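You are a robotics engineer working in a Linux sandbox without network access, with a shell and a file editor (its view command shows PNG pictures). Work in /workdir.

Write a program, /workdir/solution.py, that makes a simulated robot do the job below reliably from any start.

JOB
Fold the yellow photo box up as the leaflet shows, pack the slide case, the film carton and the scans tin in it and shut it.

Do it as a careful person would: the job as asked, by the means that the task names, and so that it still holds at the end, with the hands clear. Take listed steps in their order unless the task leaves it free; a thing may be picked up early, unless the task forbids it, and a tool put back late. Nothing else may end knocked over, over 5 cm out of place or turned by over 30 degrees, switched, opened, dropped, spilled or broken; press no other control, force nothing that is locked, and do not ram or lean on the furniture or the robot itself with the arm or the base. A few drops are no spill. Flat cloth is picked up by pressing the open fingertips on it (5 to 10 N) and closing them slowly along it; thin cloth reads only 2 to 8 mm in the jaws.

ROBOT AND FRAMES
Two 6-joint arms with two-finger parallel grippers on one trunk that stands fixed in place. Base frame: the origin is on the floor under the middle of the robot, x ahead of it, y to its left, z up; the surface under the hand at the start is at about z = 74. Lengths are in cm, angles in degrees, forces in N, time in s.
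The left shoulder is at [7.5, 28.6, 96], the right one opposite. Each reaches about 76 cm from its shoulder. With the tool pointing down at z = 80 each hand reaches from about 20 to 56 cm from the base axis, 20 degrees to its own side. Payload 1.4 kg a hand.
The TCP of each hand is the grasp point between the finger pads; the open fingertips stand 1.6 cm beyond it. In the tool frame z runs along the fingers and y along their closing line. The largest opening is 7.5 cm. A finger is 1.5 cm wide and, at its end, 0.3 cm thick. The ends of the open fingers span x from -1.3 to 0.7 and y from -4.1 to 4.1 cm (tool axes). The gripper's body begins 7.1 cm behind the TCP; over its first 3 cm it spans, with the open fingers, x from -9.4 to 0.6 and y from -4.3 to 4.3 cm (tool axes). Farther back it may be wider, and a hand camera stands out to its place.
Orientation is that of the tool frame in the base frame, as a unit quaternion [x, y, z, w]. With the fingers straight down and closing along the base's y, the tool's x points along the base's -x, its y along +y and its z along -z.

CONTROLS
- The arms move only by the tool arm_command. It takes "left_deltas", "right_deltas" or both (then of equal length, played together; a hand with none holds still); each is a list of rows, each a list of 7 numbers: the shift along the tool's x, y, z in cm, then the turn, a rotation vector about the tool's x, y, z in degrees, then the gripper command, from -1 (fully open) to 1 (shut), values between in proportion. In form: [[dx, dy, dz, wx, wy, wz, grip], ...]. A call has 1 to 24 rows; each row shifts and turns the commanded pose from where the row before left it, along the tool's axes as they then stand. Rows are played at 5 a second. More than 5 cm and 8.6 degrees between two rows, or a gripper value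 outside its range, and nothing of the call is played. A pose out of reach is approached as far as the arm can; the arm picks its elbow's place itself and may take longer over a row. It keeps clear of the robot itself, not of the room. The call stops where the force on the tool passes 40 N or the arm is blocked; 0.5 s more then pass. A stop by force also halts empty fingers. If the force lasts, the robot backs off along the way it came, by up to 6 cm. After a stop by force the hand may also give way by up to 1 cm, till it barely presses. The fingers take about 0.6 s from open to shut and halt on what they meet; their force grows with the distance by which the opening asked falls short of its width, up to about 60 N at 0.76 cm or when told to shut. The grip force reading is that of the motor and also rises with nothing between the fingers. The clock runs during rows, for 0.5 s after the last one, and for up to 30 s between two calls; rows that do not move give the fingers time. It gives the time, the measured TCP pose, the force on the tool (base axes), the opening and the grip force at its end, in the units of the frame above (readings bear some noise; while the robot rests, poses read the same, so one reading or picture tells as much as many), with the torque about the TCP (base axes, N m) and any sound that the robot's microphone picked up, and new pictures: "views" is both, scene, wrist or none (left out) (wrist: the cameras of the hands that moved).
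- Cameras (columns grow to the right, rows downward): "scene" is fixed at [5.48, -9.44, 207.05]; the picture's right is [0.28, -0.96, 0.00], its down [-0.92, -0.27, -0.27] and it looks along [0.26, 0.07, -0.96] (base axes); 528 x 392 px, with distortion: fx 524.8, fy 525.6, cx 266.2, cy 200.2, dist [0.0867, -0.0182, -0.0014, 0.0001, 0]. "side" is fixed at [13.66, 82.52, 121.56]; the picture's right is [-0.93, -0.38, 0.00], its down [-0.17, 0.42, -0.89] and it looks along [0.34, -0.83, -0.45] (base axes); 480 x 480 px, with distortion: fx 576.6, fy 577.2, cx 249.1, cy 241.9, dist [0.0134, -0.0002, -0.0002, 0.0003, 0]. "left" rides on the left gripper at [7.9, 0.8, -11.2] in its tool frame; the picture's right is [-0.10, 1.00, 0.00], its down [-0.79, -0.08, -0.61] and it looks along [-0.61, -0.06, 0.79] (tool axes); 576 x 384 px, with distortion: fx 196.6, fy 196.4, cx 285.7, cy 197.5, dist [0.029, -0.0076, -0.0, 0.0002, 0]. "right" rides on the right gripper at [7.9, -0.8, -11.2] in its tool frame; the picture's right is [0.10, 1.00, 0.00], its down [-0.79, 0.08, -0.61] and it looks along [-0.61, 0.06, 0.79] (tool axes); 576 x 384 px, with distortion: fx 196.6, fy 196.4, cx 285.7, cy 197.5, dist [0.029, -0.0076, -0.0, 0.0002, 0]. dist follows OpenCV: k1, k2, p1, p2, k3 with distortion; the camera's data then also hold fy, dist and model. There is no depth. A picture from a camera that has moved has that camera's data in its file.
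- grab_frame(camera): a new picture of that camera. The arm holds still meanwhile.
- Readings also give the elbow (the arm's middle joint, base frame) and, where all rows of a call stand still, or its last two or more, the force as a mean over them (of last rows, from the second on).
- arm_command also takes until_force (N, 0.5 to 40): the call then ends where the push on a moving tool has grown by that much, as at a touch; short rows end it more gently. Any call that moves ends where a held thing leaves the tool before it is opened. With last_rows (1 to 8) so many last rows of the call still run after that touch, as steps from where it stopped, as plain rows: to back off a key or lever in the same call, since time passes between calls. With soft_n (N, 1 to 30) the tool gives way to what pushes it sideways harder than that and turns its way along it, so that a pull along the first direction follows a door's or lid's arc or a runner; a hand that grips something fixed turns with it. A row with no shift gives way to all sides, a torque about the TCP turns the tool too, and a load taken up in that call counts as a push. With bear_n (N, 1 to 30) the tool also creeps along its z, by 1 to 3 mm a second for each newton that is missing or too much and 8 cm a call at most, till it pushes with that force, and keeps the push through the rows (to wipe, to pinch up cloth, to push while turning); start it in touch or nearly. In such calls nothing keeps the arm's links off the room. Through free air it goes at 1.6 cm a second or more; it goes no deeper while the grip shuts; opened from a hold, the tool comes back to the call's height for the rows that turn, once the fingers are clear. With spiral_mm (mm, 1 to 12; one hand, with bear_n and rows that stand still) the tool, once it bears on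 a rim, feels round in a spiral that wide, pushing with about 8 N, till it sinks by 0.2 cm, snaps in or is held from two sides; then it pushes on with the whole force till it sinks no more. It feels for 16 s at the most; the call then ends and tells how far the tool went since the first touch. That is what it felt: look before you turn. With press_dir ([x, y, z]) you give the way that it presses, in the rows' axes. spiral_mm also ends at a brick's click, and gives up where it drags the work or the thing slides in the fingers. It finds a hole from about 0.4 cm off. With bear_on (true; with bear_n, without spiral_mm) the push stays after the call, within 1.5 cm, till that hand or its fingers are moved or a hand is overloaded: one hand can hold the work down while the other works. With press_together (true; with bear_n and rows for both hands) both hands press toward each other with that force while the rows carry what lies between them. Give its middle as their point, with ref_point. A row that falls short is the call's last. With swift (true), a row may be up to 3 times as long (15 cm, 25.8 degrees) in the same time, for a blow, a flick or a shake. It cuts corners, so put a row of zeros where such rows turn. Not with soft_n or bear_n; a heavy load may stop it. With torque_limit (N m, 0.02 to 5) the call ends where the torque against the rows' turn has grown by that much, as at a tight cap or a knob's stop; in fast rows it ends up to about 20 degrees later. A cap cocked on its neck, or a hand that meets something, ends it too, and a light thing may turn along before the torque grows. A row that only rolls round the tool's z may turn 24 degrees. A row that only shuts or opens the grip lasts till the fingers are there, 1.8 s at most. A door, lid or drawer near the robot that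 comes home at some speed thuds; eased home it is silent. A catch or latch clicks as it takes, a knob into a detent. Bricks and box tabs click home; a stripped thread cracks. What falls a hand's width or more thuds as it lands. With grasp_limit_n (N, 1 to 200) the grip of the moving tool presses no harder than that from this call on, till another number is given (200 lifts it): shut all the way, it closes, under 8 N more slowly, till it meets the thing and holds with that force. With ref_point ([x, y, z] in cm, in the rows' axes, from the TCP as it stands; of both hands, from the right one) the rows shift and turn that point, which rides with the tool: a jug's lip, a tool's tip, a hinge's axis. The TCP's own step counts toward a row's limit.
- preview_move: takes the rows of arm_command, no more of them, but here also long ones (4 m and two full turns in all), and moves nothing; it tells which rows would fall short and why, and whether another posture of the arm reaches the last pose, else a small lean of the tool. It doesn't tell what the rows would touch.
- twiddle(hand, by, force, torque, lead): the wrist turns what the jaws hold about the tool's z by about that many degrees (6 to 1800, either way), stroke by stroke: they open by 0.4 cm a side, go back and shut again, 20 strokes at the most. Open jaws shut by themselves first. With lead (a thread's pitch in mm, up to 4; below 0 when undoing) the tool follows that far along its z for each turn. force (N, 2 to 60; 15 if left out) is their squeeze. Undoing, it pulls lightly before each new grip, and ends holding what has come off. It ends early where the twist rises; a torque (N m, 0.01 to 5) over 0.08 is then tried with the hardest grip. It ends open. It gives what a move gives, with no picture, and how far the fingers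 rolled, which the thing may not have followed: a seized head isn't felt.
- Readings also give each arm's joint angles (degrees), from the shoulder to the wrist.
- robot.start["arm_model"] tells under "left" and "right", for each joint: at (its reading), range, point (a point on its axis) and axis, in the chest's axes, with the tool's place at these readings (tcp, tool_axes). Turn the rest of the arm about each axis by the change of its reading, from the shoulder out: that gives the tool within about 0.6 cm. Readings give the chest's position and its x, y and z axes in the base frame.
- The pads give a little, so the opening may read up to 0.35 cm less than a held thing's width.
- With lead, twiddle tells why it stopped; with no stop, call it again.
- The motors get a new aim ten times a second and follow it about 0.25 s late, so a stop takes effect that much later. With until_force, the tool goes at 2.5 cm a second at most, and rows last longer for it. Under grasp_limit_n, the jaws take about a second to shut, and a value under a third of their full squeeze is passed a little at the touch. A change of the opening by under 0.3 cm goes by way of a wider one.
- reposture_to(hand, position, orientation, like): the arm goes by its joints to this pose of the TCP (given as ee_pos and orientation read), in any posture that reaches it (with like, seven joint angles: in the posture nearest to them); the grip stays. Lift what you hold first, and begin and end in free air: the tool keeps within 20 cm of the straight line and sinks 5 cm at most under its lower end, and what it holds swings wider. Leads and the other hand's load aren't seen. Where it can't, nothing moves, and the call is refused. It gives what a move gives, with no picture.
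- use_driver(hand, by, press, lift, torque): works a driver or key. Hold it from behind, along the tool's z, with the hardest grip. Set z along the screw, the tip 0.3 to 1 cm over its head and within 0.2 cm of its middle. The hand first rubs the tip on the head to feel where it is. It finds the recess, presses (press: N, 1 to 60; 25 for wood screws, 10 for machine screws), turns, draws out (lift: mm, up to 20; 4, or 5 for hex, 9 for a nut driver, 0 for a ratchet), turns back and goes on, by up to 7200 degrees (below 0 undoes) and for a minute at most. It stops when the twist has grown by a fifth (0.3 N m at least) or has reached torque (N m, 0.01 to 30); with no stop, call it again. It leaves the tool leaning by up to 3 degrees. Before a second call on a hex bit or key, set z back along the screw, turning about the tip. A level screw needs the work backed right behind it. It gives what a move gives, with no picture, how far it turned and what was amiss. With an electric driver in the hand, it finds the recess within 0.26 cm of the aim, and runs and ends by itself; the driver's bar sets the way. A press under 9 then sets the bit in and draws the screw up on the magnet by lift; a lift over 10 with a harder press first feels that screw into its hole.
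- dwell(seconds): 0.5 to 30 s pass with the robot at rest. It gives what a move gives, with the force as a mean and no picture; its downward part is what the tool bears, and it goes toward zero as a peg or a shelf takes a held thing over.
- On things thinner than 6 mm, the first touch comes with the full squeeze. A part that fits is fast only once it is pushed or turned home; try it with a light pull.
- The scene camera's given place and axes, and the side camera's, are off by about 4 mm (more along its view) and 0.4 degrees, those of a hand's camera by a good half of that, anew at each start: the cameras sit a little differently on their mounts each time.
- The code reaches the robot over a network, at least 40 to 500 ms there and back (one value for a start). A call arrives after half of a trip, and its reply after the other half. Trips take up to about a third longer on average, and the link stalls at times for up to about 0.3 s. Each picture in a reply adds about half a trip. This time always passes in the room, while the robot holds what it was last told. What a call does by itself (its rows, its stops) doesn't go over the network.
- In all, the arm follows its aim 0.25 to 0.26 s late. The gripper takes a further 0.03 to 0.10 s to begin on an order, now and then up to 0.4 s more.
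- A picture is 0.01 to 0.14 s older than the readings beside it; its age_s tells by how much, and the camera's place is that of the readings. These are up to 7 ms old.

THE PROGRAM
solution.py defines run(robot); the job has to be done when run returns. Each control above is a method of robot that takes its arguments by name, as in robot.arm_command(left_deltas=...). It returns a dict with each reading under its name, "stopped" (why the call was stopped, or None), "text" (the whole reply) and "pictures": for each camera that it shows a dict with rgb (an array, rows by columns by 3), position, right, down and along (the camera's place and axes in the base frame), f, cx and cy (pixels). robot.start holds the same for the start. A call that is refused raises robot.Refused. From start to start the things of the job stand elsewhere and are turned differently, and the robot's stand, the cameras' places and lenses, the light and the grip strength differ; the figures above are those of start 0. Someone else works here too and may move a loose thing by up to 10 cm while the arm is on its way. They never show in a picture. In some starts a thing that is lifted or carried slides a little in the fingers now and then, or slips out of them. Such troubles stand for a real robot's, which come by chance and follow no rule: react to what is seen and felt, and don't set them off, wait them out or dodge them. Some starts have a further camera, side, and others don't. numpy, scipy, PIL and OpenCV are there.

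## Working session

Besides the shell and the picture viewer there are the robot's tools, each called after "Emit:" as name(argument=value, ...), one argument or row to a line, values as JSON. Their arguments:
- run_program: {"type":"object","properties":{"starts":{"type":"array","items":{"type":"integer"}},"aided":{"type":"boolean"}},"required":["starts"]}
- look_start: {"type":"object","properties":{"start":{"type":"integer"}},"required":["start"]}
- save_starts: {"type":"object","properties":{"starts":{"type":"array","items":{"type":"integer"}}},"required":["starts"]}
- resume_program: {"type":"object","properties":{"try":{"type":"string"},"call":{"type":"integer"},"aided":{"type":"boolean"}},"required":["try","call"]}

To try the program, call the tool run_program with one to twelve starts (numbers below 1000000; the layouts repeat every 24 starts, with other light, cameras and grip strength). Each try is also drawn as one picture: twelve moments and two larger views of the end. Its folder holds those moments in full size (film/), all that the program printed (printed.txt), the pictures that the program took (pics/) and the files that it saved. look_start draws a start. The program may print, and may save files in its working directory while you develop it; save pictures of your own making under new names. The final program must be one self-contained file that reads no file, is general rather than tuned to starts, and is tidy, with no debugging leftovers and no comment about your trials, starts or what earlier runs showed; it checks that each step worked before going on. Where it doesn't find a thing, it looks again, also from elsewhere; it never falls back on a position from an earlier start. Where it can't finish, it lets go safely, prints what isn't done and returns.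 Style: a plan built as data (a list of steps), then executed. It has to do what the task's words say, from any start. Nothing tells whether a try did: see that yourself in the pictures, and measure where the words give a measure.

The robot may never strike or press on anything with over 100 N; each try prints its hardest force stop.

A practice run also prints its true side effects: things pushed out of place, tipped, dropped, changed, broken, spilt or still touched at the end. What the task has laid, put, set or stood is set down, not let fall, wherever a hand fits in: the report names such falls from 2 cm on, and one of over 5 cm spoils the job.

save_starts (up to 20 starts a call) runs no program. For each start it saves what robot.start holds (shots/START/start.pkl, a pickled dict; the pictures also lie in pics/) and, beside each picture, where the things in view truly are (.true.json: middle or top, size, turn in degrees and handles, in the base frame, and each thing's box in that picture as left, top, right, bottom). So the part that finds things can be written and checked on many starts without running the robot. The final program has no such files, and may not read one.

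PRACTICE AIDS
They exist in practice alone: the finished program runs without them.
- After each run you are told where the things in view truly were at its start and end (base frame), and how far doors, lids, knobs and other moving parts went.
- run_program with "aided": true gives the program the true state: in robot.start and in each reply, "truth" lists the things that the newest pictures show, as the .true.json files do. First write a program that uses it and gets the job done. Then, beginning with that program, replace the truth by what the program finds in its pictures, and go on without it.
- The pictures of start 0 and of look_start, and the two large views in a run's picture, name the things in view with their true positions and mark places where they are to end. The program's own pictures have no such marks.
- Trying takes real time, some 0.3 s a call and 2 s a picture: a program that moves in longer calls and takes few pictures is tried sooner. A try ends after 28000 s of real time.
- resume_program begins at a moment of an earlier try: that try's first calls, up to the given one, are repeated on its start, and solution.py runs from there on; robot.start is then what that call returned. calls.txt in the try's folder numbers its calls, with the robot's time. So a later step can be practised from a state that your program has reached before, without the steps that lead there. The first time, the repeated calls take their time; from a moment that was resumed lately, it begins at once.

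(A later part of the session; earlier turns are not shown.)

```bash
cd /workdir && cat src/g_job.py src/g_kmove.py
```

```text
# ---------------------------------------------------------------- the robot at the table
AXES = np.arange(25, 54, 1.5), np.arange(-20, 29, 2.0), np.arange(-45, 61, 5.0)
PLACES = grid(*AXES)          # where the box may be slid to
LOOKOUTS = [('right', (32, -28, 100)), ('right', (48, -15, 98)), ('left', (42, 15, 100))]
BEARABLE = 9                  # the highest cost at which a stroke is still tried


class Worker:
    """Looks, gets about and moves the fingers along strokes."""

    def __init__(self, robot):
        self.robot = robot
        self.belief = Belief(robot.start)
        self.arms = Arms(robot, self.belief)
        self.things, self.table, self.leaflet, self.holding = make_things(), None, None, None

    # ----- looking
    def view(self, name):
        view = View(name, self.robot.grab_frame(camera=name)['pictures'][name], self.belief.mounts[name])
        self.belief.expect((name, 'play'), 0)
        view.eye, view.axes = self.belief.camera(view)
        for hand in HANDS:
            view.hide(self.arms.spheres(hand), RADII + (0.6 if hand == name else 1.5))
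            if hand != name:
                pivots = chain(hand, self.arms.joints(hand))[0]
                view.hide(np.vstack([np.linspace(pivots[i], pivots[i + 1], 7) for i in (1, 2)]), np.full(14, 6.5))
        return view

    def look(self, name, *hinges):
        """Brings the estimate of the box up to date from one camera; the named hinges may be anywhere."""
        view = self.view(name)
        if not self.belief.fit(view, hinges):
            kept = self.belief.x.copy(), self.belief.cov.copy()
            place, _ = find_box([view], self.belief.angles(), self.belief['box'], (12.5, 12.5, 32))
            self.belief.expect('box', place, [1.2, 1.2, 4])
            if not self.belief.fit(view, hinges):
                self.belief.x, self.belief.cov = kept
                raise Failed('the box was not seen')
        view.eye, view.axes = self.belief.camera(view)
        return view

    def watch(self, view):
        """Brings the places of the loose things up to date from a view; those that it does not show stay as they are."""
        colours, loose = Colours(view, self.things), [thing for thing in self.things if thing.packed is None]
        options = [[(None, 0.65)] + [(place, merit) for place, merit in thing.candidates(colours)
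                                     if merit > 0.65 and self.table.outside(place) < 6 and self.leaflet_gap(place) > 0]
                   for thing in loose]

        def merit(choice):
            places = [place[:2] for place, _ in choice if place is not None]
            return sum(merit for _, merit in choice) - 9 * sum(norm(a - b) < 3 for a, b in combinations(places, 2))

        for thing, (place, _) in zip(loose, max(product(*options), key=merit)):
            if place is not None:
                thing.place = place

    def search(self, things):
        """Looks for things from above and then through the hands' cameras, until all of them are seen."""
        for thing in things:
            thing.place = None
        for hand in HANDS:
            self.park(hand)
        self.watch(self.view('scene'))
        for hand, p in LOOKOUTS:
            if any(thing.place is None for thing in things):
                self.go(hand, np.array(p, float), DOWN)
                self.arms.wait(0.5)
                self.watch(self.view(hand))
                self.park(hand)
        for thing in things:
            if thing.place is None:
                raise Failed(f'the {thing.name} was not found')

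    def survey(self):
        """Finds the box, the table, the leaflet and the things."""
        views = [self.view(hand) for hand in HANDS]
        for hand in HANDS:
            self.arms.swing(hand, PARK[hand])
        views.append(self.view('scene'))
        self.belief.expect('box', find_box(views[2:], {}, (40, 10, 0), (22.5, 30, 56))[0], [1.2, 1.2, 3])
        scene = self.look('scene')
        for view in views[:2]:
            self.belief.fit(view)
            view.eye, view.axes = self.belief.camera(view)
        self.table, self.leaflet = find_table(scene, self.belief['box']), find_leaflet(views)[0]
        self.search(self.things)

    # ----- what stands about
    def leaflet_gap(self, points):
        """How far points lie from the leaflet, seen from above."""
        local = (points[..., :2] - self.leaflet[:2]) @ turn(Z, self.leaflet[2])[:2, :2]
        return np.maximum(-local[..., 0], abs(local[..., 1]) - 22)

    def card(self, angles=None, skip=(), parts=('face', 'rim')):
        """Points of the card in the box frame, with some hinges at other angles."""
        poses = panel_poses({**self.belief.angles(), **(angles or {})})
        return np.vstack([card_points(poses, part, [n for n in PANELS if n == 'base' or n not in skip]) for part in parts])

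    def body(self, thing, box=None):
        """Points of a thing in the room."""
        if thing.packed is None:
            return np.zeros((0, 3)) if thing.place is None else thing.at(thing.place, thing.body)
        p, R = box or self.belief.box()
        return p + thing.at(thing.packed, thing.body, CARD - TABLE) @ R.T

    def room(self, skip=(), later=(), box=None, slack=0.0):
        """What stands about, without the panels and things to skip, and with the card also at the angles it will take later."""
        p, R = box = box or self.belief.box()
        card = np.vstack([self.card(angles, skip) for angles in ({}, *later)])
        leaflet = leaflet_face(np.linspace(-22, 22, 30)[:, None], np.linspace(0, 1.03, 20)) - X
        points = [p + card[card[:, 2] > 0.9] @ R.T, frame(self.leaflet)[0] + leaflet @ frame(self.leaflet)[1].T]
        return Room(np.vstack(points + [self.body(thing, box) for thing in self.things if thing not in skip]), slack)

    # ----- getting about
    def travel(self, hand, q):
        """Takes the arm to a posture, by a detour where the straight way is not clear."""
        room, other, start = self.room(), self.arms.spheres(OTHER[hand]), self.arms.joints(hand)

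        def raised(joints, height):
            p, R = tool_pose(hand, joints)
            return joints_for(hand, p + height * Z, R)[0]

        def clearance(route):
            ways = np.vstack([np.linspace(a, b, 12) for a, b in zip(route, route[1:])])
            spheres = arm_spheres(hand, joints_for(hand, *self.belief.true_pose(hand, ways))[0], self.arms.gap(hand))
            gaps = np.minimum(np.minimum(room.gap(spheres), arms_gap(spheres, other) - 1), spheres[..., 2].min(1) - TABLE - 1)
            wanted = np.interp(np.arange(len(gaps)), [0, 4, len(gaps) - 5, len(gaps) - 1], [gaps[0] - 0.3, 2, 2, gaps[-1] - 0.3])
            return (gaps - np.minimum(wanted, 2)).min()

        ups = [(raised(start, height), raised(q, height)) for height in (5, 10, 16)]
        detours = [[]] + [way for a, b in ups for way in ([(a + b) / 2], [a], [b], [a, b])]
        detours += [[PARK[hand]]] + [[a, PARK[hand], b] for a, b in ups]
        routes = [[start, *detour, q] for detour in sorted(detours, key=len)
                  if all(joints_for(hand, *tool_pose(hand, v))[1] > 1 for v in detour)]
        for posture in (next((route for route in routes if clearance(route) >= 0), None) or max(routes, key=clearance))[1:]:
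            self.arms.swing(hand, posture)

    def go(self, hand, p, R):
        self.belief.expect((hand, 'play'), 0)
        self.travel(hand, self.belief.reading_for(hand, p, R))

    def park(self, hand):
        if abs(self.arms.joints(hand) - PARK[hand]).max() > 5:
            self.travel(hand, PARK[hand])

    def make_way(self, hand, spheres):
        """Parks the hand if it is near where the other arm is going to be."""
        if arms_gap(self.arms.spheres(hand), spheres) < 6:
            self.park(hand)

    def withdraw(self):
        """Lets go of everything and takes both hands away."""
        self.let_go()
        self.arms.leaning.clear()
        for hand in HANDS:
            if self.arms.pose(hand)[0][2] < TABLE + 9:
                if self.arms.gap(hand) > 0.2:
                    self.arms.grip(hand, min(self.arms.gap(hand) + 2, OPEN), rows=4)
                self.arms.shift(hand, 8 * Z, speed=6)
        for hand in sorted(HANDS, key=lambda hand: -HANDS[hand] * self.arms.pose(hand)[0][1]):
            self.park(hand)

    def recover(self):
        """Takes the hands away and finds the box and the loose things anew."""
        self.withdraw()
        self.belief.loosen('box', [1.5, 1.5, 5])
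        self.look('scene')
        self.search([thing for thing in self.things if thing.packed is None])

    # ----- holding the box and working on it
    def hold(self, hand, holds, which):
        """Keeps the box in place for the other hand."""
        p, R = holds.poses(self.belief.box(), which)
        self.make_way(OTHER[hand], arm_spheres(hand, joints_for(hand, p + np.outer([0, 7], Z), R)[0], holds.gap))
        self.go(hand, p + 7 * Z, R)
        self.arms.grip(hand, holds.gap, rows=3, grasp_limit_n=25)
        if holds.touched:
            self.confirm(hand)
            p, R = holds.poses(self.belief.box(), which)
            self.arms.settle(hand, p + 2 * Z, R)
        self.arms.follow(hand, [p + Z, p], [R, R], speed=12)
        self.holding = hand
        if holds.push:
            stopped = self.arms.follow(hand, p, R, pushes=self.belief.box()[1] @ holds.push, points=p + R @ (TIP * Z), rest=1)
            self.arms.leaning.add(hand)
        else:
            stopped = self.arms.bear(hand, 17)
        if stopped:
            raise Failed('the box could not be held')

    def let_go(self):
        if self.holding:
            hand, self.holding = self.holding, None
            self.arms.shift(hand, 9 * Z, speed=15)
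            self.arms.leaning.discard(hand)

    def confirm(self, hand):
        """Looks whether the box is about where the hand went for it."""
        before = self.belief['box'].copy()
        self.look(hand)
        if norm((self.belief['box'] - before) / [3, 3, 9]) > 1:
            raise Failed('the box has moved')

    def consider(self, stroke, box, skip=(), held=None):
        """The best choice of hand, stance and hold for a stroke; held gives the spheres of a hand that holds already."""
        p, R, _ = stroke.poses(box, stroke.ways, stroke.stances)
        task = p, R, stroke.ways[:, 4], stroke.costs, self.room([*stroke.touched, *skip], box=box)
        if held is not None:
            return choose(*task, lambda hand: ([0], np.zeros(1), held[None, None]), [OTHER[self.holding]])
        if not stroke.holds:
            return choose(*task, hands=stroke.hands)
        holds, room = stroke.holds, self.room([*stroke.holds.touched, *skip], stroke.later, box)
        p, R = holds.poses(box)
        return choose(*task, lambda hand: postures(hand, p[:, None], R[:, None], holds.gap, holds.costs, room), stroke.hands)

    def supported(self, stroke, places):
        """Whether the table is under the box and the fingertips that bear on it."""
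        p, R = frame(places)
        return self.table.outside(p[..., None, :] + stroke.feet() @ transposed(R)).max(-1) < 0

    def within_reach(self, stroke):
        """Gives the choice for a stroke with the box where it is."""
        choice = self.consider(stroke, self.belief.box())
        if choice[0] > BEARABLE or not self.supported(stroke, self.belief['box']):
            raise OutOfReach('the box is out of reach')
        return choice

    def take_stance(self, stroke):
        """Lets one hand hold the box if the stroke needs it, and brings the other over the stroke's start."""
        box, cost, which = self.belief.box(), np.inf, None
        if self.holding and stroke.holds and norm(stroke.holds.poses(box)[0] - self.arms.pose(self.holding)[0]).min() < 2:
            cost, hand, i, spheres, _ = self.consider(stroke, box, held=self.arms.spheres(self.holding))
        if cost > 3:
            self.let_go()
            cost, hand, i, spheres, which = self.within_reach(stroke)
        stroke.hand, stroke.stance = hand, stroke.stances[i]
        if which is not None:
            self.hold(OTHER[hand], stroke.holds, which)
        elif not self.holding:
            self.make_way(OTHER[hand], spheres)
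        self.come_over(stroke)

    def come_over(self, stroke):
        p, R, _ = stroke.poses(self.belief.box(), stroke.ways[0])
        self.go(stroke.hand, p[0], R[0])
        self.arms.grip(stroke.hand, stroke.ways[0, 4], rows=3, grasp_limit_n=30)
        self.confirm(stroke.hand)

    def course(self, stroke, ways, pushes=None, gaps=None):
        """What the arms need to follow ways; pushes are (along, out, up) in N."""
        box, ways = self.belief.box(), np.atleast_2d(ways)
        p, R, tips = stroke.poses(box, ways)
        if pushes is not None:
            pushes = np.broadcast_to(pushes, tips.shape) @ (box[1] @ stroke.axes).T
        return stroke.hand, p, R, ways[:, 4] if gaps is None else gaps, pushes, tips

    def trace(self, stroke, ways, pushes=None, gaps=None, **options):
        """Takes the fingers through ways."""
        return self.arms.follow(*self.course(stroke, ways, pushes, gaps), **options)

    def approach(self, stroke, way):
        p, R, _ = stroke.poses(self.belief.box(), way)
        self.arms.settle(stroke.hand, p[0], R[0], way[4])

    def insist(self, stroke, way, push, **options):
        """Pushes on toward a way until the fingertip is there; gives the push that it took."""
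        push = np.array(push, float)
        for _ in range(3):
            self.trace(stroke, way, push, rest=1, **options)
            miss = (way - self.way(stroke, way[5]))[:3]
            if miss @ unit(push) < 0.25:
                break
            push += np.clip(3 * miss, -2, 2)
        return push

    def set_down(self, stroke, way):
        """Lowers the fingertips until they bear on the card or the table."""
        for height in (1, 0.15, -0.1, -0.35, -0.6):
            self.trace(stroke, way + [0, 0, height, 0, 0, 0], speed=8 if height == 1 else 3, rest=height < 1)
            if height < 1 and self.arms.force(stroke.hand)[2] > 7:
                break

    def way(self, stroke, finger):
        return stroke.way_of(self.belief.box(), self.arms.pose(stroke.hand), self.arms.gap(stroke.hand), finger)


# ---------------------------------------------------------------- moving the box and the things
class Mover(Worker):
    """Slides the box to where the arms can work on it, and picks up and sets down the things."""

    def fits(self, places, angles=None):
        """Whether the card is clear of the leaflet and, where it stands up, of the robot's beam."""
        rim = self.card(angles, parts=['rim'])[::6]
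        p, R = frame(places)
        points = p[:, None] + rim @ transposed(R)
        return (self.leaflet_gap(points) > 1.5).all(1) & ((points[..., 0] > 18) | (rim[:, 2] < 2)).all(1)

    def find_place(self, steps):
        """The place for the box that serves the longest run of the coming steps, with room for error."""
        here, angles, shape = self.belief['box'], {}, [len(axis) for axis in AXES]
        total, going = norm((PLACES - here) / [20, 20, 45]), np.ones(len(PLACES), bool)
        for k, step in enumerate(steps):
            if not going.any():
                break
            places, cost = PLACES[going], np.full(len(PLACES), 25.0)
            angles.update(step.leaves)
            good = self.supported(step.stroke, places) & self.fits(places) & self.fits(places, angles)
            cost[going] = np.where(good, np.minimum(step.stroke.rough_costs(places), 25), 25)
            going &= cost < BEARABLE - 2
            steady = uniform_filter(cost.reshape(shape), 3, mode='nearest').ravel()
            total += np.where(going, 0.9 ** k * np.minimum(steady - 10, -1), np.inf if k == 0 else 0)
        for i in np.argsort(total)[:min(np.isfinite(total).sum(), 60)]:
            if self.fits(np.linspace(here, PLACES[i], 6)[2:]).all():
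                if self.consider(steps[0].stroke, frame(PLACES[i]), self.things)[0] < BEARABLE - 2:
                    return PLACES[i]
        raise Failed('there is no place for the box where the arms can do that')

    def relocate(self, steps):
        """Clears the things away and slides the box, so that the first of the steps is within reach."""
        self.let_go()
        self.search([thing for thing in self.things if thing.packed is None])
        stroke, here = steps[0].stroke, self.belief['box'].copy()
        stays = self.supported(stroke, here) and self.consider(stroke, frame(here), self.things)[0] < BEARABLE - 2
        place = here if stays else self.find_place(steps)
        p, R = frame(np.linspace(here, place, 8))
        swept = p[:, None] + self.card()[::5] @ transposed(R)
        arm = self.consider(stroke, frame(place), self.things)[3].reshape(-1, 3)
        busy = cKDTree(np.vstack([*swept, arm[arm[:, 2] < TABLE + 7]])[:, :2])
        for thing in self.things:
            if thing.packed is None and busy.query(self.body(thing)[:, :2])[0].min() < 3:
                self.set_aside(thing, busy)
        for _ in range(4):
            if norm((self.belief['box'] - place) / [1.5, 1.5, 5]) < 1:
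                break
            self.carry(place)

    def carry(self, place):
        """Takes the box by a raised side wall and slides it toward a place (x, y, yaw), as far as one grip allows."""
        here = self.belief['box'].copy()
        strokes = [carry_stroke(side, self.belief[side][0]) for side in ('left side', 'right side') if self.belief[side][0] > 45]
        for share, limit in ((1, 5), (0.7, 5), (1, BEARABLE), (0.7, BEARABLE), (0.45, BEARABLE), (0.25, BEARABLE)):
            places = np.linspace(here, here + share * (place - here), 5)
            options = [self.grip_for(stroke, hand, places) for stroke in strokes for hand in HANDS]
            cost, hand, i, spheres, stroke = min(options, key=lambda option: option[0], default=[np.inf] * 5)
            if cost < limit:
                break
        else:
            p, R = frame(here)
            return self.drag(p + grid([-5, 0, 5], [-4, 3, 10], CARD) @ R.T, (place - here) * [1, 1, 0], 'box')
        stroke.hand, stroke.stance = hand, stroke.stances[i]
        self.make_way(OTHER[hand], spheres)
        self.come_over(stroke)
        self.trace(stroke, stroke.ways[1])
        self.arms.grip(hand, 0.0, rows=4, grasp_limit_n=12)
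        p, R, _ = stroke.poses(frame(places[1:, None]), stroke.ways[1])
        self.arms.follow(hand, p, R, speed=10, spin=25, rest=1)
        self.belief.expect('box', places[-1], [0.8, 0.8, 3])
        self.trace(stroke, stroke.ways[::-1], rest=1)
        self.look(hand)

    def grip_for(self, stroke, hand, places):
        """The best stance in which the hand can take the box through places: cost, hand, stance, spheres, stroke."""
        p, R, _ = stroke.poses(frame(places[0]), stroke.ways, stroke.stances)
        numbers, costs, _ = postures(hand, p, R, 4.5, stroke.costs, self.room(stroke.touched))
        p, R, _ = stroke.poses(frame(places), stroke.ways[1], stroke.stances[numbers])
        cost, _, i, spheres, _ = choose(p, R, np.full(len(places), 4.5), costs, self.room([*PANELS, *self.things]), hands=[hand])
        return cost, hand, None if i is None else numbers[i], spheres, stroke

    def drag(self, spots, way, what):
        """Presses the shut fingertips on one of the spots and slides the box or the thing under them along a way."""
        spot, tilt, bearing, twist = grid(np.arange(len(spots)), [0, 20, 35, 48], np.arange(0, 360, 30), np.arange(0, 360, 45)).T
        R = turn(np.c_[cosd(bearing), sind(bearing), 0 * bearing], tilt) @ turn(Z, twist) @ DOWN
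        p = (spots[spot.astype(int)] - R @ (TIP * Z))[:, None] + [5 * Z, 0 * Z, way / 2, way]
        R = np.repeat(R[:, None], 4, 1)
        cost, hand, i, spheres, _ = choose(p, R, np.zeros(4), (tilt / 25) ** 2, self.room(PANELS if what == 'box' else [what]))
        if hand is None:
            raise Failed('it cannot be reached')
        p, R = p[i], R[i]
        self.make_way(OTHER[hand], spheres)
        self.go(hand, p[0], R[0])
        self.arms.grip(hand, 0.0, rows=3, grasp_limit_n=25)
        self.arms.settle(hand, p[1] + Z, R[1])
        self.arms.follow(hand, p[1:], R[1:], pushes=np.outer([0, 3, 3], unit(way)) - 9 * Z, points=p[1:] + R[1:] @ (TIP * Z), speed=4)
        self.arms.follow(hand, p[3] + 6 * Z, R[3], rest=1)
        if what == 'box':
            self.belief.expect('box', self.belief['box'] + way, [2, 2, 8])
            self.look(hand)
        else:
            self.search([what])

    def set_aside(self, thing, busy):
        """Puts a thing on a free spot of the table, away from the busy points and handy for the right hand."""
        for _ in range(4):
            spots = grid(np.arange(24, 60, 2.0), np.arange(-50, 50, 2.0), 0)
            free = busy.query(spots[:, :2])[0]
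            good = (free > 7.5) & (self.table.outside(spots) < -5) & (self.leaflet_gap(spots) > 9)
            for other in self.things:
                good &= other is thing or other.packed is not None or norm((spots - other.place)[:, :2]) > 10
            costs = np.maximum(15 - free, 0) / 2 + norm((spots - [35, -27, 0]) / 12) + norm((spots - thing.place)[:, :2]) / 30
            costs += 2 * (self.table.outside(spots) > -7)
            best = np.flatnonzero(good)[np.argsort(costs[good])][:120]
            best = np.r_[best[:6], best[6::5]]
            spot, yaw = grid(best, np.arange(0, 360, 30)).T
            if len(best) and self.transfer(thing, spots[spot.astype(int)] + np.outer(yaw, Z), costs[spot.astype(int)]):
                return
            self.drag(thing.at(thing.place, thing.size * Z), 9 * unit(([35, -20, 0] - thing.place) * [1, 1, 0]), thing)
        raise Failed(f'the {thing.name} cannot be moved out of the way')

    def plan_transfer(self, thing, targets, costs, floor):
        """The cheapest way to take a thing to one of the targets: hand, grasp, target, carrying height and spheres."""
        gp, gR, skew, grasp_costs = grasps(thing)
        room, best = self.room([thing], slack=0.7), (np.inf,) + (None,) * 5
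        for height in (7.3, 12) if floor else (4.8, 7.3, 12):
            routes = np.linspace(thing.place, thing.place + (targets - thing.place + 180 * Z) % [1e9, 1e9, 360] - 180 * Z, 9, axis=1)
            routes[..., :2] = np.linspace(thing.place[:2], targets[:, :2], 9, axis=1)
            clear = room.tree.query(thing.at(routes, thing.body[::23], height))[0].min((1, 2)) > 0.9
            for hand in HANDS:
                p, R = frame(thing.place + np.outer(skew, Z))
                p, R = (p + apply(R, gp))[:, None] + np.outer([height, 0], Z), np.repeat((R @ gR)[:, None], 2, 1)
                numbers, pick_costs, _ = postures(hand, p, R, OPEN, grasp_costs, room)
                k, t = grid(np.arange(min(len(numbers), 26)), np.flatnonzero(clear)).astype(int).T
                p, R = frame(routes[t][:, [0, 4, 8, 8]])
                p = p + apply(R, gp[numbers[k], None]) + np.outer([height] * 3 + [floor], Z)
                cost, _, i, spheres, _ = choose(p, R @ gR[numbers[k], None], np.full(4, thing.size[1] + 1), pick_costs[k] + costs[t], room, hands=[hand])
                if cost < best[0]:
                    g = numbers[k[i]]
                    best = cost, hand, (gp[g], gR[g], skew[g]), routes[t[i], -1], height, spheres
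            if best[1]:
                break
        return best[1:]

    def transfer(self, thing, targets, costs, floor=0.0):
        """Picks a thing up and sets it down at the best of the targets (x, y, yaw); gives False if none can be reached."""
        hand, grasp, target, height, spheres = self.plan_transfer(thing, targets, costs, floor)
        if hand is None:
            return False

        def pose(places, lift):
            p, R = frame(places)
            return p + R @ grasp[0] + lift * Z, R @ grasp[1]

        self.make_way(OTHER[hand], spheres)
        self.go(hand, *pose(thing.place + grasp[2] * Z, height))
        self.arms.grip(hand, OPEN, rows=4)
        planned, box = thing.place, self.belief['box'].copy()
        self.spot(hand, thing)
        if norm((thing.place - planned) / [3, 3, 20]) > 1:
            raise Failed(f'the {thing.name} has moved')
        start, lying = thing.place + grasp[2] * Z, CARD * self.in_box(thing.place)
        self.arms.settle(hand, *pose(start, thing.size[2] + 0.3))
        self.arms.follow(hand, *pose(start, lying), speed=4, rest=1)
        self.arms.grip(hand, 0.0, rows=6, grasp_limit_n=22)
        width = self.arms.gap(hand)
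        if abs(width - thing.size[1] + 0.15) > 0.6:
            raise Failed(f'the {thing.name} is not in the jaws')
        self.arms.follow(hand, *pose(np.linspace(start, target, 7), height), speed=10, spin=30, rest=1)
        self.keeps(hand, thing, width)
        if floor:
            self.look(hand)
            target = self.in_room(self.in_box_frame(target, box))
        self.arms.settle(hand, *pose(target, height - 0.7))
        self.arms.settle(hand, *pose(target, floor + 1.3), within=0.25)
        self.keeps(hand, thing, width)
        self.arms.follow(hand, *pose(target, floor - 0.7), speed=2, until_force=7.0)
        self.arms.grip(hand, min(width + 1.1, OPEN), rows=4)
        self.arms.follow(hand, *pose(target, height), rest=1)
        thing.place = target
        self.spot(hand, thing)
        return True

    def keeps(self, hand, thing, width):
        if self.arms.gap(hand) < width - 0.7:
            raise Failed(f'the {thing.name} slipped out of the jaws')

    def in_box_frame(self, place, box=None):
        box = self.belief['box'] if box is None else box
        return (place - box) @ turn(Z, box[2])

    def in_room(self, places):
        return self.belief['box'] + places @ self.belief.box()[1].T

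    def in_box(self, place):
        return (abs(self.in_box_frame(place)[:2]) < [8.65, 7.65]).all()

    def spot(self, hand, thing):
        """Takes a close look at a thing through the camera of the hand that is over it."""
        view = self.view(hand)
        self.belief.fit(view)
        view.eye, view.axes = self.belief.camera(view)
        height, width = view.clear.shape
        rays = view.rays(grid(np.arange(1, height, 3), np.arange(1, width, 3))[:, ::-1]) @ view.axes.T
        eye = self.belief.camera_in_box(view)[0]
        depth = card_depth(panel_poses(self.belief.angles()), eye, rays @ self.belief.box()[1])
        hidden = np.isfinite(depth) & (eye[2] + np.nan_to_num(depth, posinf=0) * rays[:, 2] > thing.size[2] + 0.4)
        hidden = cv2.resize(hidden.reshape(len(range(1, height, 3)), -1).astype(np.float32), (width, height))
        place, merit = thing.fit(Colours(view, self.things), thing.place, 3, CARD * self.in_box(thing.place), hidden)
        if merit < 0.3:
            raise Failed(f'the {thing.name} is not where it was')
        thing.place = place

    def slots(self, thing):
        """Free places for a thing in the box frame and their costs; the slots may be mirrored either way."""
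        places = grid(np.arange(-4.3, 4.4, 0.1), np.arange(-3.4, 4, 0.1), [0] if thing.round else [0, 90])
        corners = thing.at(places, thing.corners[:len(thing.corners) // 2])
        good = ((abs(corners[..., :2] - [0, 0.3]) < [6.6, 5.5]).all((1, 2)))
        places, packed = places[good], [other for other in self.things if other.packed is not None]

        def misplaced(thing, places, mirror):
            off = places - thing.slot * mirror - [0, 0.3, 0]
            return norm(off[..., :2]) ** 2 + 4 * sind(off[..., 2]) ** 2 * (not thing.round)

        costs = np.min([misplaced(thing, places, mirror) + sum(misplaced(other, other.packed, mirror) for other in packed) / 4
                        for mirror in grid([-1, 1], [-1, 1], 1)], 0) / 2
        for other in packed:
            apart = np.maximum(Outline(other.at(other.packed, other.corners)).outside(thing.at(places, thing.corners)).min(1),
                               Outline(thing.corners).outside((other.at(other.packed, other.corners) - places[:, None] * [1, 1, 0]) @ turn(Z, places[:, 2])).min(1))
            middles = norm((places - other.packed)[:, :2])
            costs += np.where((apart > 0.35) & (middles > 3.5), 6 * np.maximum(1.1 - apart, 0) ** 2, np.inf)
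        picked = []
        for i in np.argsort(costs)[:np.isfinite(costs).sum()]:
            if len(picked) < 24 and all(norm((places[i] - places[j]) / [1, 1, 45]) > 0.55 for j in picked):
                picked.append(i)
        which, yaw = grid(picked, np.arange(0, 360, 30 if thing.round else 180)).T
        return places[which.astype(int)] + np.outer(yaw, Z), costs[which.astype(int)]

    def pack(self, thing):
        """Sets a thing down on the floor of the box, by way of a handier spot on the table if need be."""
        self.let_go()
        self.watch(self.view('scene'))
        self.within_reach(pack_stroke())
        for _ in range(4):
            places, costs = self.slots(thing)
            if not self.transfer(thing, self.in_room(places), costs, CARD):
                p, R = self.belief.box()
                self.set_aside(thing, cKDTree((p + self.card()[::5] @ R.T)[:, :2]))
            elif (abs(thing.at(self.in_box_frame(thing.place), thing.corners)[:, :2] - [0, 0.3]) < [7.4, 6.3]).all():
                thing.packed = self.in_box_frame(thing.place)
                return
        raise Failed(f'the {thing.name} does not lie well in the box')
```

```bash
cd /workdir && cat src/g_lfold.py src/h_run.py; cat mk.sh dev/tap.py dev/aid.py dev/ang.py dev/x3.py dry.py dry2.py tr.py lg.sh lf.sh
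```

```text
# ---------------------------------------------------------------- folding
ROLLED = {'front wall': 90, 'wall top': 76, 'inner wall': 103, 'left side': 89, 'right side': 89,
          'left front ear': 90, 'right front ear': 90, 'left back ear': 92, 'right back ear': 88}
UNROLLED = {'front wall': 52, 'wall top': 42, 'inner wall': 58, 'left side': 85, 'right side': 85}


class Job(Mover):
    """The folds of the leaflet."""

    def rise(self, name):
        return self.belief[name][0]

    def fold(self, name, enough, most):
        """Folds a flat panel up with one hand, pinch by pinch, until it rests at the angle that is enough."""
        stroke = fold_stroke(name, enough)
        self.take_stance(stroke)
        for _ in range(8):
            if self.rise(name) > enough:
                return self.trace(stroke, self.way(stroke, INNER) + [0, 0, 6, 0, 0, 0])
            self.pinch(stroke, name, most)
        raise Failed(f'the {name} does not stay up')

    def pinch(self, stroke, name, most):
        """Takes a panel as far over as one pinch and one roll of the hand will, and looks where it stays."""
        angle = self.rise(name)
        ways, reached, shut = pinch_ways(span(name), angle, 45 if angle > 4 else 28, most)
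        self.set_down(stroke, ways[0])
        ways[:, 2] = self.way(stroke, INNER)[2]
        stopped = self.trace(stroke, ways[1], [0, 0, -stroke.press[0]], gaps=shut, rest=3, grasp_limit_n=14 if angle < 4 else 10)
        stroke.press += -6 if stopped else 0.6 * np.clip(21 - self.arms.force(stroke.hand)[2], -8, 5)
        if not stopped:
            ways[:, :2] = self.way(stroke, INNER)[:2]
            pushes = np.linspace([0, 0, -stroke.press[0]], [0, -4 * (angle > 45), -stroke.press[1]], 5)[1:]
            stopped = self.trace(stroke, ways[2:], pushes, gaps=shut, spin=22, rest=3 if angle > 18 else 0)
            stroke.press[1] += -6 if stopped else 0.6 * np.clip(21 - self.arms.force(stroke.hand)[2], -8, 5)
        if angle > 55 and not stopped:
            self.arms.wait(12)
        way = self.way(stroke, INNER)
        way[4] = OPEN
        self.trace(stroke, [way, [0, way[1], 1.2, 25, OPEN, INNER], [0, way[1], 2.5, 0, OPEN, INNER]], rest=1)
        if stopped:
            self.arms.swing(stroke.hand, self.arms.goal[stroke.hand])
        self.belief.loosen('box', [0.6, 0.6, 2])
        self.belief.expect(name, max(sprung_back(reached), angle), 8)
        if 'side' in name and angle > 45:
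            for ear in family(name)[1:]:
                self.belief.expect(ear, -7, 6)
        self.look(stroke.hand, name)

    def tuck(self, name):
        """Turns an ear in, nearly onto its side wall, so that it springs back to a right angle."""
        side = PANELS[name].parent
        stroke = tuck_stroke(name, self.rise(side))
        self.take_stance(stroke)
        ways = tuck_stroke(name, self.rise(side)).ways
        self.trace(stroke, ways[:2])
        self.trace(stroke, ways[2:10], speed=7, rest=8)
        self.trace(stroke, ways[10:], rest=1)
        self.belief.loosen('box', [0.5, 0.5, 2])
        self.belief.expect(side, self.rise(side) - 3, 6)
        self.belief.expect(name, 85, 8)
        self.look(stroke.hand, name)
        if self.rise(name) < 68:
            raise Failed(f'the {name} does not stay in')

    def nudge(self, side):
        """Sets a side wall as upright as its crease will leave it."""
        stroke = nudge_stroke(side)
        self.take_stance(stroke)
        self.trace(stroke, stroke.ways[:3], rest=3)
        self.trace(stroke, stroke.ways[3:])
        self.belief.expect(side, 84, 3)

    def raise_front(self):
        """Hooks the lifted edge of the inner wall and takes the front wall upright."""
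        if self.rise('inner wall') < 12:
            self.fold('inner wall', 14, 144)
        stroke, (ways, pushes) = raise_stroke(), front_ways(RAISING)
        self.take_stance(stroke)
        self.approach(stroke, stroke.ways[1])
        self.trace(stroke, ways, pushes, speed=5, rest=8)
        self.trace(stroke, [ways[-2], ways[-3] + [0, 2, 1, 0, 0, 0], ways[-3] + [0, 4, 4, 10, 0, 0]], rest=1)
        self.belief.loosen('box', [0.4, 0.4, 1.5])
        self.belief.expect('front wall', 48, 6)
        self.belief.expect('inner wall', 25, 5)
        self.look(stroke.hand, 'front wall')
        if self.rise('front wall') < 28:
            raise Failed('the front wall did not come up')

    def roll_front(self):
        """Rolls the wall top and the inner wall over the ears until the inner wall's tabs catch on the base."""
        stroke, (ways, pushes) = roll_stroke(), front_ways(ROLLING)
        self.within_reach(stroke)
        for side in ('left side', 'right side'):
            self.nudge(side)
        self.take_stance(stroke)
        hand = stroke.hand
        if self.rise('wall top') < 25:
            self.approach(stroke, stroke.ways[1])
            self.trace(stroke, ways, pushes, speed=4)
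        else:
            self.trace(stroke, RESUMING[:2])
            self.trace(stroke, RESUMING[2:], [0, -3, 0], speed=4)
        self.trace(stroke, DRAGGING[0], [0, 1, -4], speed=4, grasp_limit_n=20)
        self.let_go()
        for way in DRAGGING[1:]:
            if self.trace(stroke, way, [0, 0, -3], speed=3):
                self.trace(stroke, way, [0, 0, -3], speed=3)
        self.trace(stroke, [0, -0.3, 1.4, 3, 2.4, MIDDLE], gaps=0.0, rest=6, grasp_limit_n=35)
        way = self.way(stroke, INNER)
        self.trace(stroke, [*way[:2], way[2] - 0.2, 10, 1.6, INNER], [0, 3, -8], gaps=0.0, spin=10, rest=2)
        self.arms.send({hand: [[0.0] * 6 + [self.arms.grip_value(gap)] for gap in np.linspace(0.9, 2.3, 10)]})
        self.arms.grip(hand, OPEN, rows=3)
        self.trace(stroke, [0, self.way(stroke, MIDDLE)[1], 9, 0, OPEN, MIDDLE], rest=1)
        self.belief.loosen('box', [0.5, 1, 2])
        if self.belief.decide(self.view(hand), [ROLLED, {**ROLLED, **UNROLLED}]):
            raise Failed('the inner wall sprang out again')

    def lock_front(self):
        """Presses the wall top down until both tabs have clicked into their slots."""
        stroke = lock_stroke()
        self.take_stance(stroke)
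        for along in (0, -4.5, 4.5):
            ways = stroke.ways + [along, 0, 0, 0, 0, 0]
            self.approach(stroke, ways[1])
            for newtons in (8, 15, 22):
                self.trace(stroke, ways[2], [0, 0, -newtons], speed=2, rest=2)
            self.trace(stroke, ways[0])
            if self.arms.clicks >= 2:
                for name in family('front wall'):
                    self.belief.expect(name, 90, 1)
                return
        raise Failed('the tabs did not click')

    def raise_back(self):
        """Takes the lid by a wing and swings the back wall upright, long enough for its crease to set."""
        stroke = lift_stroke()
        self.take_stance(stroke)
        self.approach(stroke, stroke.ways[0] - [0, 1, 1.5, 0, 0, 0])
        self.trace(stroke, stroke.ways[1])
        self.arms.grip(stroke.hand, 0.0, rows=4, grasp_limit_n=10)
        for way in stroke.ways[2:]:
            self.trace(stroke, way, gaps=0.0)
        self.arms.wait(15)
        self.arms.grip(stroke.hand, 3.5, rows=4)
        self.belief.expect('back wall', 40, 6)
        self.belief.expect('lid', 0, 4)
        self.belief.expect('left wing', 91, 3)
        self.trace(stroke, stroke.ways[-1] + [0, 0, 3, -10, 0, 0], rest=1)
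        self.let_go()
        self.belief.loosen('box', [0.5, 0.5, 2])
        self.look(stroke.hand, 'back wall')
        if self.rise('back wall') < 24:
            raise Failed('the back wall did not come up')

    def shut(self):
        """Pushes the back wall upright and the lid down; the other hand steadies the box, then guides the flap in."""
        stroke, (ways, pushes) = shut_stroke(self.rise('back wall'), self.rise('lid')), lid_ways(SHUTTING)
        self.take_stance(stroke)
        self.trace(stroke, stroke.ways[1])
        for way, push in zip(ways, pushes):
            self.trace(stroke, way, push, speed=5)
        poke = Stroke('front wall', [], np.zeros((1, 4)), ())
        poke.adopt(self.belief.box(), self.holding, self.arms.pose(self.holding)[1])
        self.holding = None
        self.arms.leaning = set(HANDS)
        for depth in (0, 0.5, 0.9):
            if self.guide_flap(stroke, poke, depth):
                break
        else:
            raise Failed('the flap does not go in')
        (way,), (push,) = lid_ways([(90, 92)])
        self.insist(stroke, way, push, speed=2)
        self.arms.wait(25)
        self.trace(stroke, way + [0, 0, 1.5, 0, 0, 0], speed=1)
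        self.trace(stroke, way + [0, 3, 7, 0, 0, 0])
        self.arms.leaning.clear()
        self.arms.wait(8)
        self.belief.loosen('box', [0.5, 0.8, 2])
        shut = {'back wall': 88, 'lid': 91, 'flap': 88}
        if self.belief.decide(self.view(poke.hand), [shut, {**shut, 'back wall': 85, 'lid': 76, 'flap': 95}, {'back wall': 50, 'lid': 45, 'flap': 65}]):
            raise Failed('the lid does not stay shut')

    def guide_flap(self, stroke, poke, depth):
        """With the lid held ajar, bends the flap in past the front wall and lowers the lid onto it; tells whether it is in."""
        lid, pushes = lid_ways([(90, angle) for angle in (60, 65, 71, 77, 80)])
        corners = grid([-1.3, 0.7], [-0.3, 0.3], 0) @ (self.arms.pose(poke.hand)[1].T @ self.belief.box()[1] @ poke.axes)
        ahead = corners[corners[:, 1].argmin()]
        flap = np.array([[0, out - ahead[1], up - ahead[2], 0, 0, MIDDLE] for out, up in (
            (4, 9.5), (3.8, 12.5), (0.8, 10.4), (-2.3 - depth, 8.6), (-2.1 - depth, 7.7), (-1.3, 7.2))])
        self.trace(stroke, lid[0], pushes[0])
        self.trace(poke, flap[:2], rest=2)
        self.belief.loosen('box', [0.4, 1, 2])
        for name, angle, spread in (('back wall', 88, 3), ('lid', 58, 5), ('flap', self.rise('flap'), 6)):
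            self.belief.expect(name, angle, spread)
        self.look(poke.hand)
        self.insist(stroke, lid[1], pushes[1], speed=3)
        self.trace(poke, flap[2])
        push = self.insist(poke, flap[3], [0, -4, -1], speed=3)
        for k in (2, 3):
            courses = self.course(stroke, lid[k], pushes[k] + [0, -2, 0]), self.course(poke, flap[k + 2], push)
            self.arms.send({course[0]: self.arms.rows(*course, least=5) for course in courses})
        self.trace(stroke, lid[4], pushes[4], speed=3)
        self.trace(poke, flap[:2], rest=2)
        self.belief.loosen('box', [0.4, 0.8, 2])
        guesses = [{'back wall': 88, 'lid': 80, 'flap': 93}, {'back wall': 88, 'lid': 78, 'flap': 60}, {'back wall': 88, 'lid': 71, 'flap': 88}]
        return self.belief.decide(self.view(poke.hand), guesses) == 0


# ---------------------------------------------------------------- the plan
class Step:
    """What to do, the stroke that has to be within reach for it, and the angles that it leaves."""

    def __init__(self, words, action, args, stroke, leaves):
        self.words, self.action, self.args, self.stroke, self.leaves = words, action, args, stroke, leaves


def fold_step(name, enough, most):
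    return Step(f'fold the {name} up', Job.fold, (name, enough, most), fold_stroke(name, enough), {name: enough + 6})


def make_plan(job):
    """The steps in the leaflet's order; of the two sides, the one that is easier to reach comes first."""
    sides = [fold_step(side, 79, 144) for side in ('right side', 'left side')]
    sides.sort(key=lambda step: min(job.consider(step.stroke, job.belief.box(), job.things)[0], 20)
               + 20 * (not job.supported(step.stroke, job.belief['box'])))
    ears = [f'{side} {end} ear' for end in ('back', 'front') for side in ('left', 'right')]
    return [
        *sides,
        Step('lift the edge of the inner wall', Job.fold, ('inner wall', 14, 144), fold_stroke('inner wall', 14), {'inner wall': 20}),
        *[Step(f'turn the {ear} in', Job.tuck, (ear,), tuck_stroke(ear), {ear: 88}) for ear in ears],
        Step('fold the front wall up', Job.raise_front, (), raise_stroke(), {'front wall': 46}),
        Step('roll the inner wall over the ears', Job.roll_front, (), roll_stroke(), ROLLED),
        Step('press the tabs into their slots', Job.lock_front, (), lock_stroke(), {}),
        fold_step('left wing', 88, 155), fold_step('right wing', 88, 155), fold_step('flap', 45, 108),
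        Step('fold the back wall up', Job.raise_back, (), lift_stroke(), {'back wall': 38}),
        *[Step(f'pack the {thing.name}', Job.pack, (thing,), pack_stroke(), {}) for thing in job.things],
        Step('shut the lid', Job.shut, (), shut_stroke(), {})]


def carry_out(job, steps):
    """Does the first of the steps; where it fails, looks at everything anew and tries again."""
    reach = True
    for attempt in range(7):
        try:
            if not reach:
                reach = True
                job.relocate(steps)
            return steps[0].action(job, *steps[0].args)
        except OutOfReach as error:
            reach, trouble = False, error
        except Failed as error:
            trouble = error
            job.recover()
    raise trouble


def run(robot):
    job, plan = Job(robot), None
    try:
        job.survey()
        plan = make_plan(job)
        while plan:
            carry_out(job, plan)
            plan.pop(0)
        print('The box is folded, packed and shut.')
    except (Failed, robot.Refused) as error:
        print(f'Stopped: {error}. Not done:', '; '.join(step.words for step in plan) if plan else 'the whole job')
    try:
        job.withdraw()
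    except (Failed, robot.Refused) as error:
        print(f'The hands could not be taken all the way back: {error}')
#!/bin/bash
# mk.sh experiment.py [RUN CALL]...  (RUN CALL: embed the state saved at that call, for resume_program)
cat src/[a-h]_*.py dev/tap.py dev/aid.py dev/ang.py > solution.py
x=$1; shift
if [ -n "$1" ]; then python3 - "$@" >> solution.py <<'EOP'
import glob,base64,zlib,sys
a=sys.argv[1:]
print('STATE=%r'%[base64.b64encode(zlib.compress(open(glob.glob(f'runs/{r}*/state_{c}_*.pkl')[0],'rb').read())) for r,c in zip(a[::2],a[1::2])])
EOP
fi
cat $x >> solution.py

# ======== development tap (not part of the final program)
import pickle,time as _time
np.set_printoptions(suppress=True,precision=2,linewidth=200)
LOG=open('log.txt','w')
def log(*a): print(*a,file=LOG,flush=True)
SHORT={'left side':'LS','right side':'RS','left front ear':'LFE','right front ear':'RFE','left back ear':'LBE','right back ear':'RBE','front wall':'FW','wall top':'WT','inner wall':'IW','back wall':'BW','lid':'LID','flap':'FLAP','left wing':'LW','right wing':'RW'}
def things(r):
    t=r.get('truth') or []
    if isinstance(t,dict): t=t['things']
    return {x['name'].replace('yellow photo box ','').replace('lid wing','wing').replace('lid flap','flap'):x for x in t}
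def f1(v): return '['+' '.join(f'{x:.1f}' for x in v)+']'
def f2(v): return '['+' '.join(f'{x:.2f}' for x in v)+']'
class Tap:
    def __init__(s,robot):
        s.r=robot; s.start=robot.start; s.Refused=robot.Refused; s.n=0; s.rec=[]; s.T=things(robot.start); s.shown={}; s.t0=_time.time(); s.hook=None; s.keep(('start',{}),robot.start)
    def keep(s,call,r):
        s.rec.append((call,{k:({c:{a:b for a,b in p.items() if a!='rgb'} for c,p in v.items()} if k=='pictures' else v) for k,v in r.items()}))
        if s.n%10==0: s.save()
    def save(s): pickle.dump(s.rec,open('rec.pkl','wb'))
    def changes(s):
        now={SHORT[n]:f"{s.T[n]['now']:.0f}".replace('-0','0') for n in SHORT if n in s.T}
        b=s.T.get('yellow photo box')
        if b: now['B']=f"{b['centre'][0]},{b['centre'][1]},{b['yaw']:.0f}"+(f",z{b['centre'][2]}" if abs(b['centre'][2]-74.1)>.15 else '')+(f",t{b['tilt']}" if b['tilt'] else '')
        out=' '.join(f'{k}={v}' for k,v in now.items() if s.shown.get(k,'0')!=v); s.shown=now; return out
    def __getattr__(s,name):
        def call(**k):
            s.n+=1
            try: r=getattr(s.r,name)(**k)
            except s.Refused as e: log(s.n,'REFUSED',name,e); raise
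            s.T.update(things(r)); s.keep((name,k),r)
            if s.hook: s.hook(name,k,r)
            return r
        return call
class DevThing:
    def __init__(s,t): s.t=t
    def points(s):
        t=s.t; return grid(*[np.linspace(-v/2,v/2,5) for v in t['size']])@turn(Z,t['yaw']).T+t['centre']
def devjob(robot):
    tap=Tap(robot); 
    if STATE is not None:
        import base64,zlib
        st=min((pickle.loads(zlib.decompress(base64.b64decode(v))) for v in STATE),key=lambda st:norm(st['arms']['aim']['left'][0]-tap.start.get('left_ee_pos',tap.start['pictures'].get('left',{}).get('position',0)))+norm(st['arms']['aim']['right'][0]-tap.start.get('right_ee_pos',0))); tap.n=st['n']; tap.T={**st['T'],**tap.T}
        job=Job.__new__(Job); job.__dict__.update(st['job']); job.robot=tap; job.belief=Belief.__new__(Belief); job.belief.__dict__.update(st['belief'])
        job.arms=Arms.__new__(Arms); job.arms.__dict__.update(st['arms'],robot=tap,belief=job.belief,reading=tap.start if 'left_ee_pos' in tap.start else tap.dwell(seconds=.5)); job.things={}; job.arms.__dict__.setdefault('leaning',set())
        for n,t in st['things'].items():
            K=DevThing if 't' in t else Thing; job.things[n]=K.__new__(K); job.things[n].__dict__.update(t)
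    else: job=Job(tap)
    job.stroke=None
    def hook(name,k,r):
        B=job.belief; txt=''
        if 'left_ee_pos' in r:
            mv=[x for x in HANDS if x+'_deltas' in k]; mv=[x for x in mv if len(mv)==1 or np.any(np.array(k[x+'_deltas'])[:,:6])] or mv; h=k.get('hand') or (mv[0] if mv else job.stroke.hand if job.stroke else 'left'); p,R=B.box()
            q=joints_for(h,np.array(r[h+'_ee_pos']),Rotation.from_quat(r[h+'_orientation']).as_matrix())[0]; P,Q=B.true_pose(h,q); g=r[h+'_finger_gap']; F=np.array(r[h+'_contact_force'])@R; s=job.stroke
            if name=='reposture_to' and not r['stopped']: return
            if s is not None and s.hand==h: a=s.way_of((p,R),(P,Q),g,-1); b=s.way_of((p,R),(P,Q),g,1); txt=f'a{a[0]:.1f} I{f1(a[1:3])} O{f1(b[1:3])} r{a[3]:.0f} F{f1(F@s.axes)}'
            else: txt=f2((P+Q@[0,0,TIP]-p)@R)+' F'+f1(F)
            txt=h[0]+' '+txt+f' g{g:.1f}'+(f" {r[h+'_grip_force']:.0f}N" if r[h+'_grip_force']>2 else '')
            if job.arms.leaning: o=OTHER[h]; P,Q=B.true_pose(o,joints_for(o,np.array(r[o+'_ee_pos']),Rotation.from_quat(r[o+'_orientation']).as_matrix())[0]); txt+=' / '+f1((P+Q@[0,0,TIP]-p)@R)+f1(np.array(r[o+'_contact_force'])@R)
            extra=[l for l in r['text'].split('\n') if not l.startswith(('left_','right_','time_s','chest','left joints','right joints','stops so far')) and 'as much as was asked' not in l]
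            if extra and ('bear_n' not in k or r['stopped']): txt+=' !'+' | '.join(extra)[:200]
            log(tap.n,txt,tap.changes())
    tap.hook=hook
    return tap,job
PLAN=[]
def _wrap():
    ts,lk,ft=Job.take_stance,Job.look,Belief.fit
    def take_stance(s,stroke,*a,**k):
        s.stroke=stroke
        try: return ts(s,stroke,*a,**k)
        finally: log('  plan',*PLAN,stroke.hand,stroke.stance,s.holding and f1(s.tip(s.holding))); PLAN.clear()
    ch=choose
    def choose2(*a,**k):
        t=_time.time(); r=ch(*a,**k); PLAN.append('%.1f/%.1fs'%(r[0],_time.time()-t)); return r
    globals()['choose']=choose2
    def look(s,name,*hs):
        B=s.belief; pickle.dump((B.__dict__,hs,{h:(s.arms.joints(h),s.arms.gap(h)) for h in HANDS},name),open(f'prior_{s.robot.n+1}.pkl','wb')); b0=B['box'].copy(); a0=B.angles(); v=lk(s,name,*hs); T=s.robot.T; a=B.angles()
        log(s.robot.n,'look',name,'moved',f1(B['box']-b0),'play',f1(B[name,'play']),sum(v[0] for v in B.seen.values()),*[f"{SHORT[n]}:{a0[n]:.0f}>{a[n]:.0f}({T[n]['now']:.0f})" for n in a if n in T and (abs(a[n]-T[n]['now'])>2.5 or abs(a[n]-a0[n])>2)],s.robot.changes())
        pickle.dump((B.x,B.cov,T),open(f'belief_{s.robot.n}.pkl','wb'))
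        if AID:
            for n in a:
                if n in T: B.expect(n,T[n]['now'],1)
        return v
    Job.take_stance,Job.look=take_stance,look
_wrap(); AID=True
def dump(job,tag):
    st=dict(belief=job.belief.__dict__,arms={k:v for k,v in job.arms.__dict__.items() if k not in('robot','belief','reading')},job={k:v for k,v in job.__dict__.items() if k not in('robot','belief','arms','things','stroke','ex')},things={n:t.__dict__ for n,t in job.things.items()},T=job.robot.T,n=job.robot.n)
    open(f'state_{job.robot.n}_{tag.replace(" ","_")}.pkl','wb').write(pickle.dumps(st)); job.robot.save()
def devsurvey(job):
    tap=job.robot
    for h in HANDS: job.arms.swing(h,PARK[h])
    v=job.view('scene'); place,sc=find_box([v],job.belief.angles(),(40,10,0),(22,30,56)); job.belief.expect('box',place,[1,1,2]); job.look('scene'); job.leaflet,s2=find_leaflet([v]); log('box',job.belief['box'],sc,'leaflet',job.leaflet,s2)
    job.things={n:DevThing(tap.T[n]) for n in ('slide case','film carton','scans tin') if n in tap.T}
def devrun(job,steps):
    import traceback
    tap=job.robot
    try:
        for st in steps:
            log('==',*st,'t=',job.arms.reading['time_s']); getattr(job,st[0])(*st[1:]); job.stroke=None
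            if AID:
                for n in HINGES:
                    if n in tap.T: job.belief.expect(n,tap.T[n]['now'],3)
            dump(job,'_'.join(map(str,st)))
    except Exception: log(traceback.format_exc()[-900:])
    finally: tap.save()
STATE=None
def ang(tap,tag=''):
    T=tap.T; f,w,i=[T[n]['now'] for n in ('front wall','wall top','inner wall')]
    e=polar(5.32,f)+polar(.67,f+w)+polar(5.39,f+w+i)-2*polar(0,0)
    log('      ',tag,f'FW {f:.1f} WT {w:.1f} IW {i:.1f} tab y {-7.65-e[0]:.2f} z {e[1]:.2f}',*[f"{SHORT[n]} {T[n]['now']:.1f}" for n in ('left front ear','right front ear','left side','right side')])
def run(robot):
    tap,job=devjob(robot)
    devrun(job,[('raise_back',),('shut',)])
    tap.grab_frame(camera='right'); tap.grab_frame(camera='scene')
# kinematic dry run of solution.py: dry.py START (pictures are the start's, fits are skipped)
import sys,os,runpy,copy
from tr import *
src=open('solution.py').read(); i=int(sys.argv[1]); st=L(i); st['truth']=list(truth(i).values()); TR=truth(i)
os.makedirs('/tmp/dry',exist_ok=True); os.chdir('/tmp/dry'); exec(src)
class Mock:
    Refused=RuntimeError
    def __init__(s): s.start=st; s.s={k:v for k,v in st.items()}; s.s['text']=''; s.s['stopped']=None
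    def out(s): return dict(s.s)
    def arm_command(s,left_deltas=None,right_deltas=None,**k):
        for h,rows in (('left',left_deltas),('right',right_deltas)):
            if not rows: continue
            assert len(rows)<=24
            p=np.array(s.s[h+'_ee_pos']);R=Rotation.from_quat(s.s[h+'_orientation']).as_matrix()
            for r in rows:
                assert norm(np.array(r[:3]))<=5 and norm(np.array(r[3:6]))<=8.6 and abs(r[6])<=1 and all(type(v)==float for v in r),r
                p=p+R@r[:3];R=R@turn(r[3:6])
            s.reposture_to(h,p,Rotation.from_matrix(R).as_quat()); s.s[h+'_finger_gap']=max((1-r[6])*3.75,5 if k.get('grasp_limit_n')==14 else 0); s.s['time_s']+=.5+.2*len(rows)
        return s.out()
    def reposture_to(s,hand,position,orientation):
        s.s[hand+'_ee_pos']=list(position); s.s[hand+'_orientation']=list(orientation); return s.out()
    def grab_frame(s,camera): return s.out()
    def dwell(s,seconds): return s.out()
def fit(s,v,h=()): s.seen={}; return 1
Belief.fit=fit; AID=False; Job.look=lambda s,n,*h:[s.belief.expect(k,s.belief[k][0]+(15 if s.belief[k][0]>60 and 'wall' not in k and 'ear' not in k else 0)) for k in h]; dump=lambda *a:0
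try: run(Mock()); print('dry ok'); os.system('grep -E "plan|==|Error|Failed" log.txt | cut -c1-100 | tail -%s'%(sys.argv[2] if len(sys.argv)>2 else 2))
except Exception as e:
    import traceback; print(open('log.txt').read()[-300:]); print(''.join(traceback.format_exc().splitlines(True)[-12:]))
# dry run of a resumed experiment
import sys,os,pickle,glob
run_,call=sys.argv[1],int(sys.argv[2])
rec=pickle.load(open(glob.glob(f'runs/{run_}*/rec.pkl')[0],'rb'))
src=open('dry.py').read().replace("i=int(sys.argv[1])","i=21").replace("sys.argv[2] if len(sys.argv)>2 else 2","9")
calls=[l for l in open(glob.glob(f'runs/{run_}*/calls.txt')[0])]
r=rec[len(rec)-1-(len(calls)-call)][1]
src=src.replace("os.makedirs","st.update({k:v for k,v in r.items() if k!='pictures'}); os.makedirs")
exec(src)
import json,glob,pickle
def truth(i):
    d={}
    for f in glob.glob(f'shots/{i}/pics/*.true.json'):
        for t in json.load(open(f))['things']: d[t['name']]=t
    return d
def L(i): return pickle.load(open(f'shots/{i}/start.pkl','rb'))
#!/bin/bash
# lg.sh [run glob] : log of a run (default: last)
d=$(ls -d runs/*$1*|tail -1); cat $d/log.txt | cut -c1-${W:-200}; tail -n ${P:-4} $d/printed.txt
#!/bin/bash
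./lg.sh $1 | grep -v -E "^[0-9]+ [lr] .*(g[0-9.]+|N) $" | grep -v -E '^ +(File|~|\^|log\(|try:|raise|self\.|B=s)'
```

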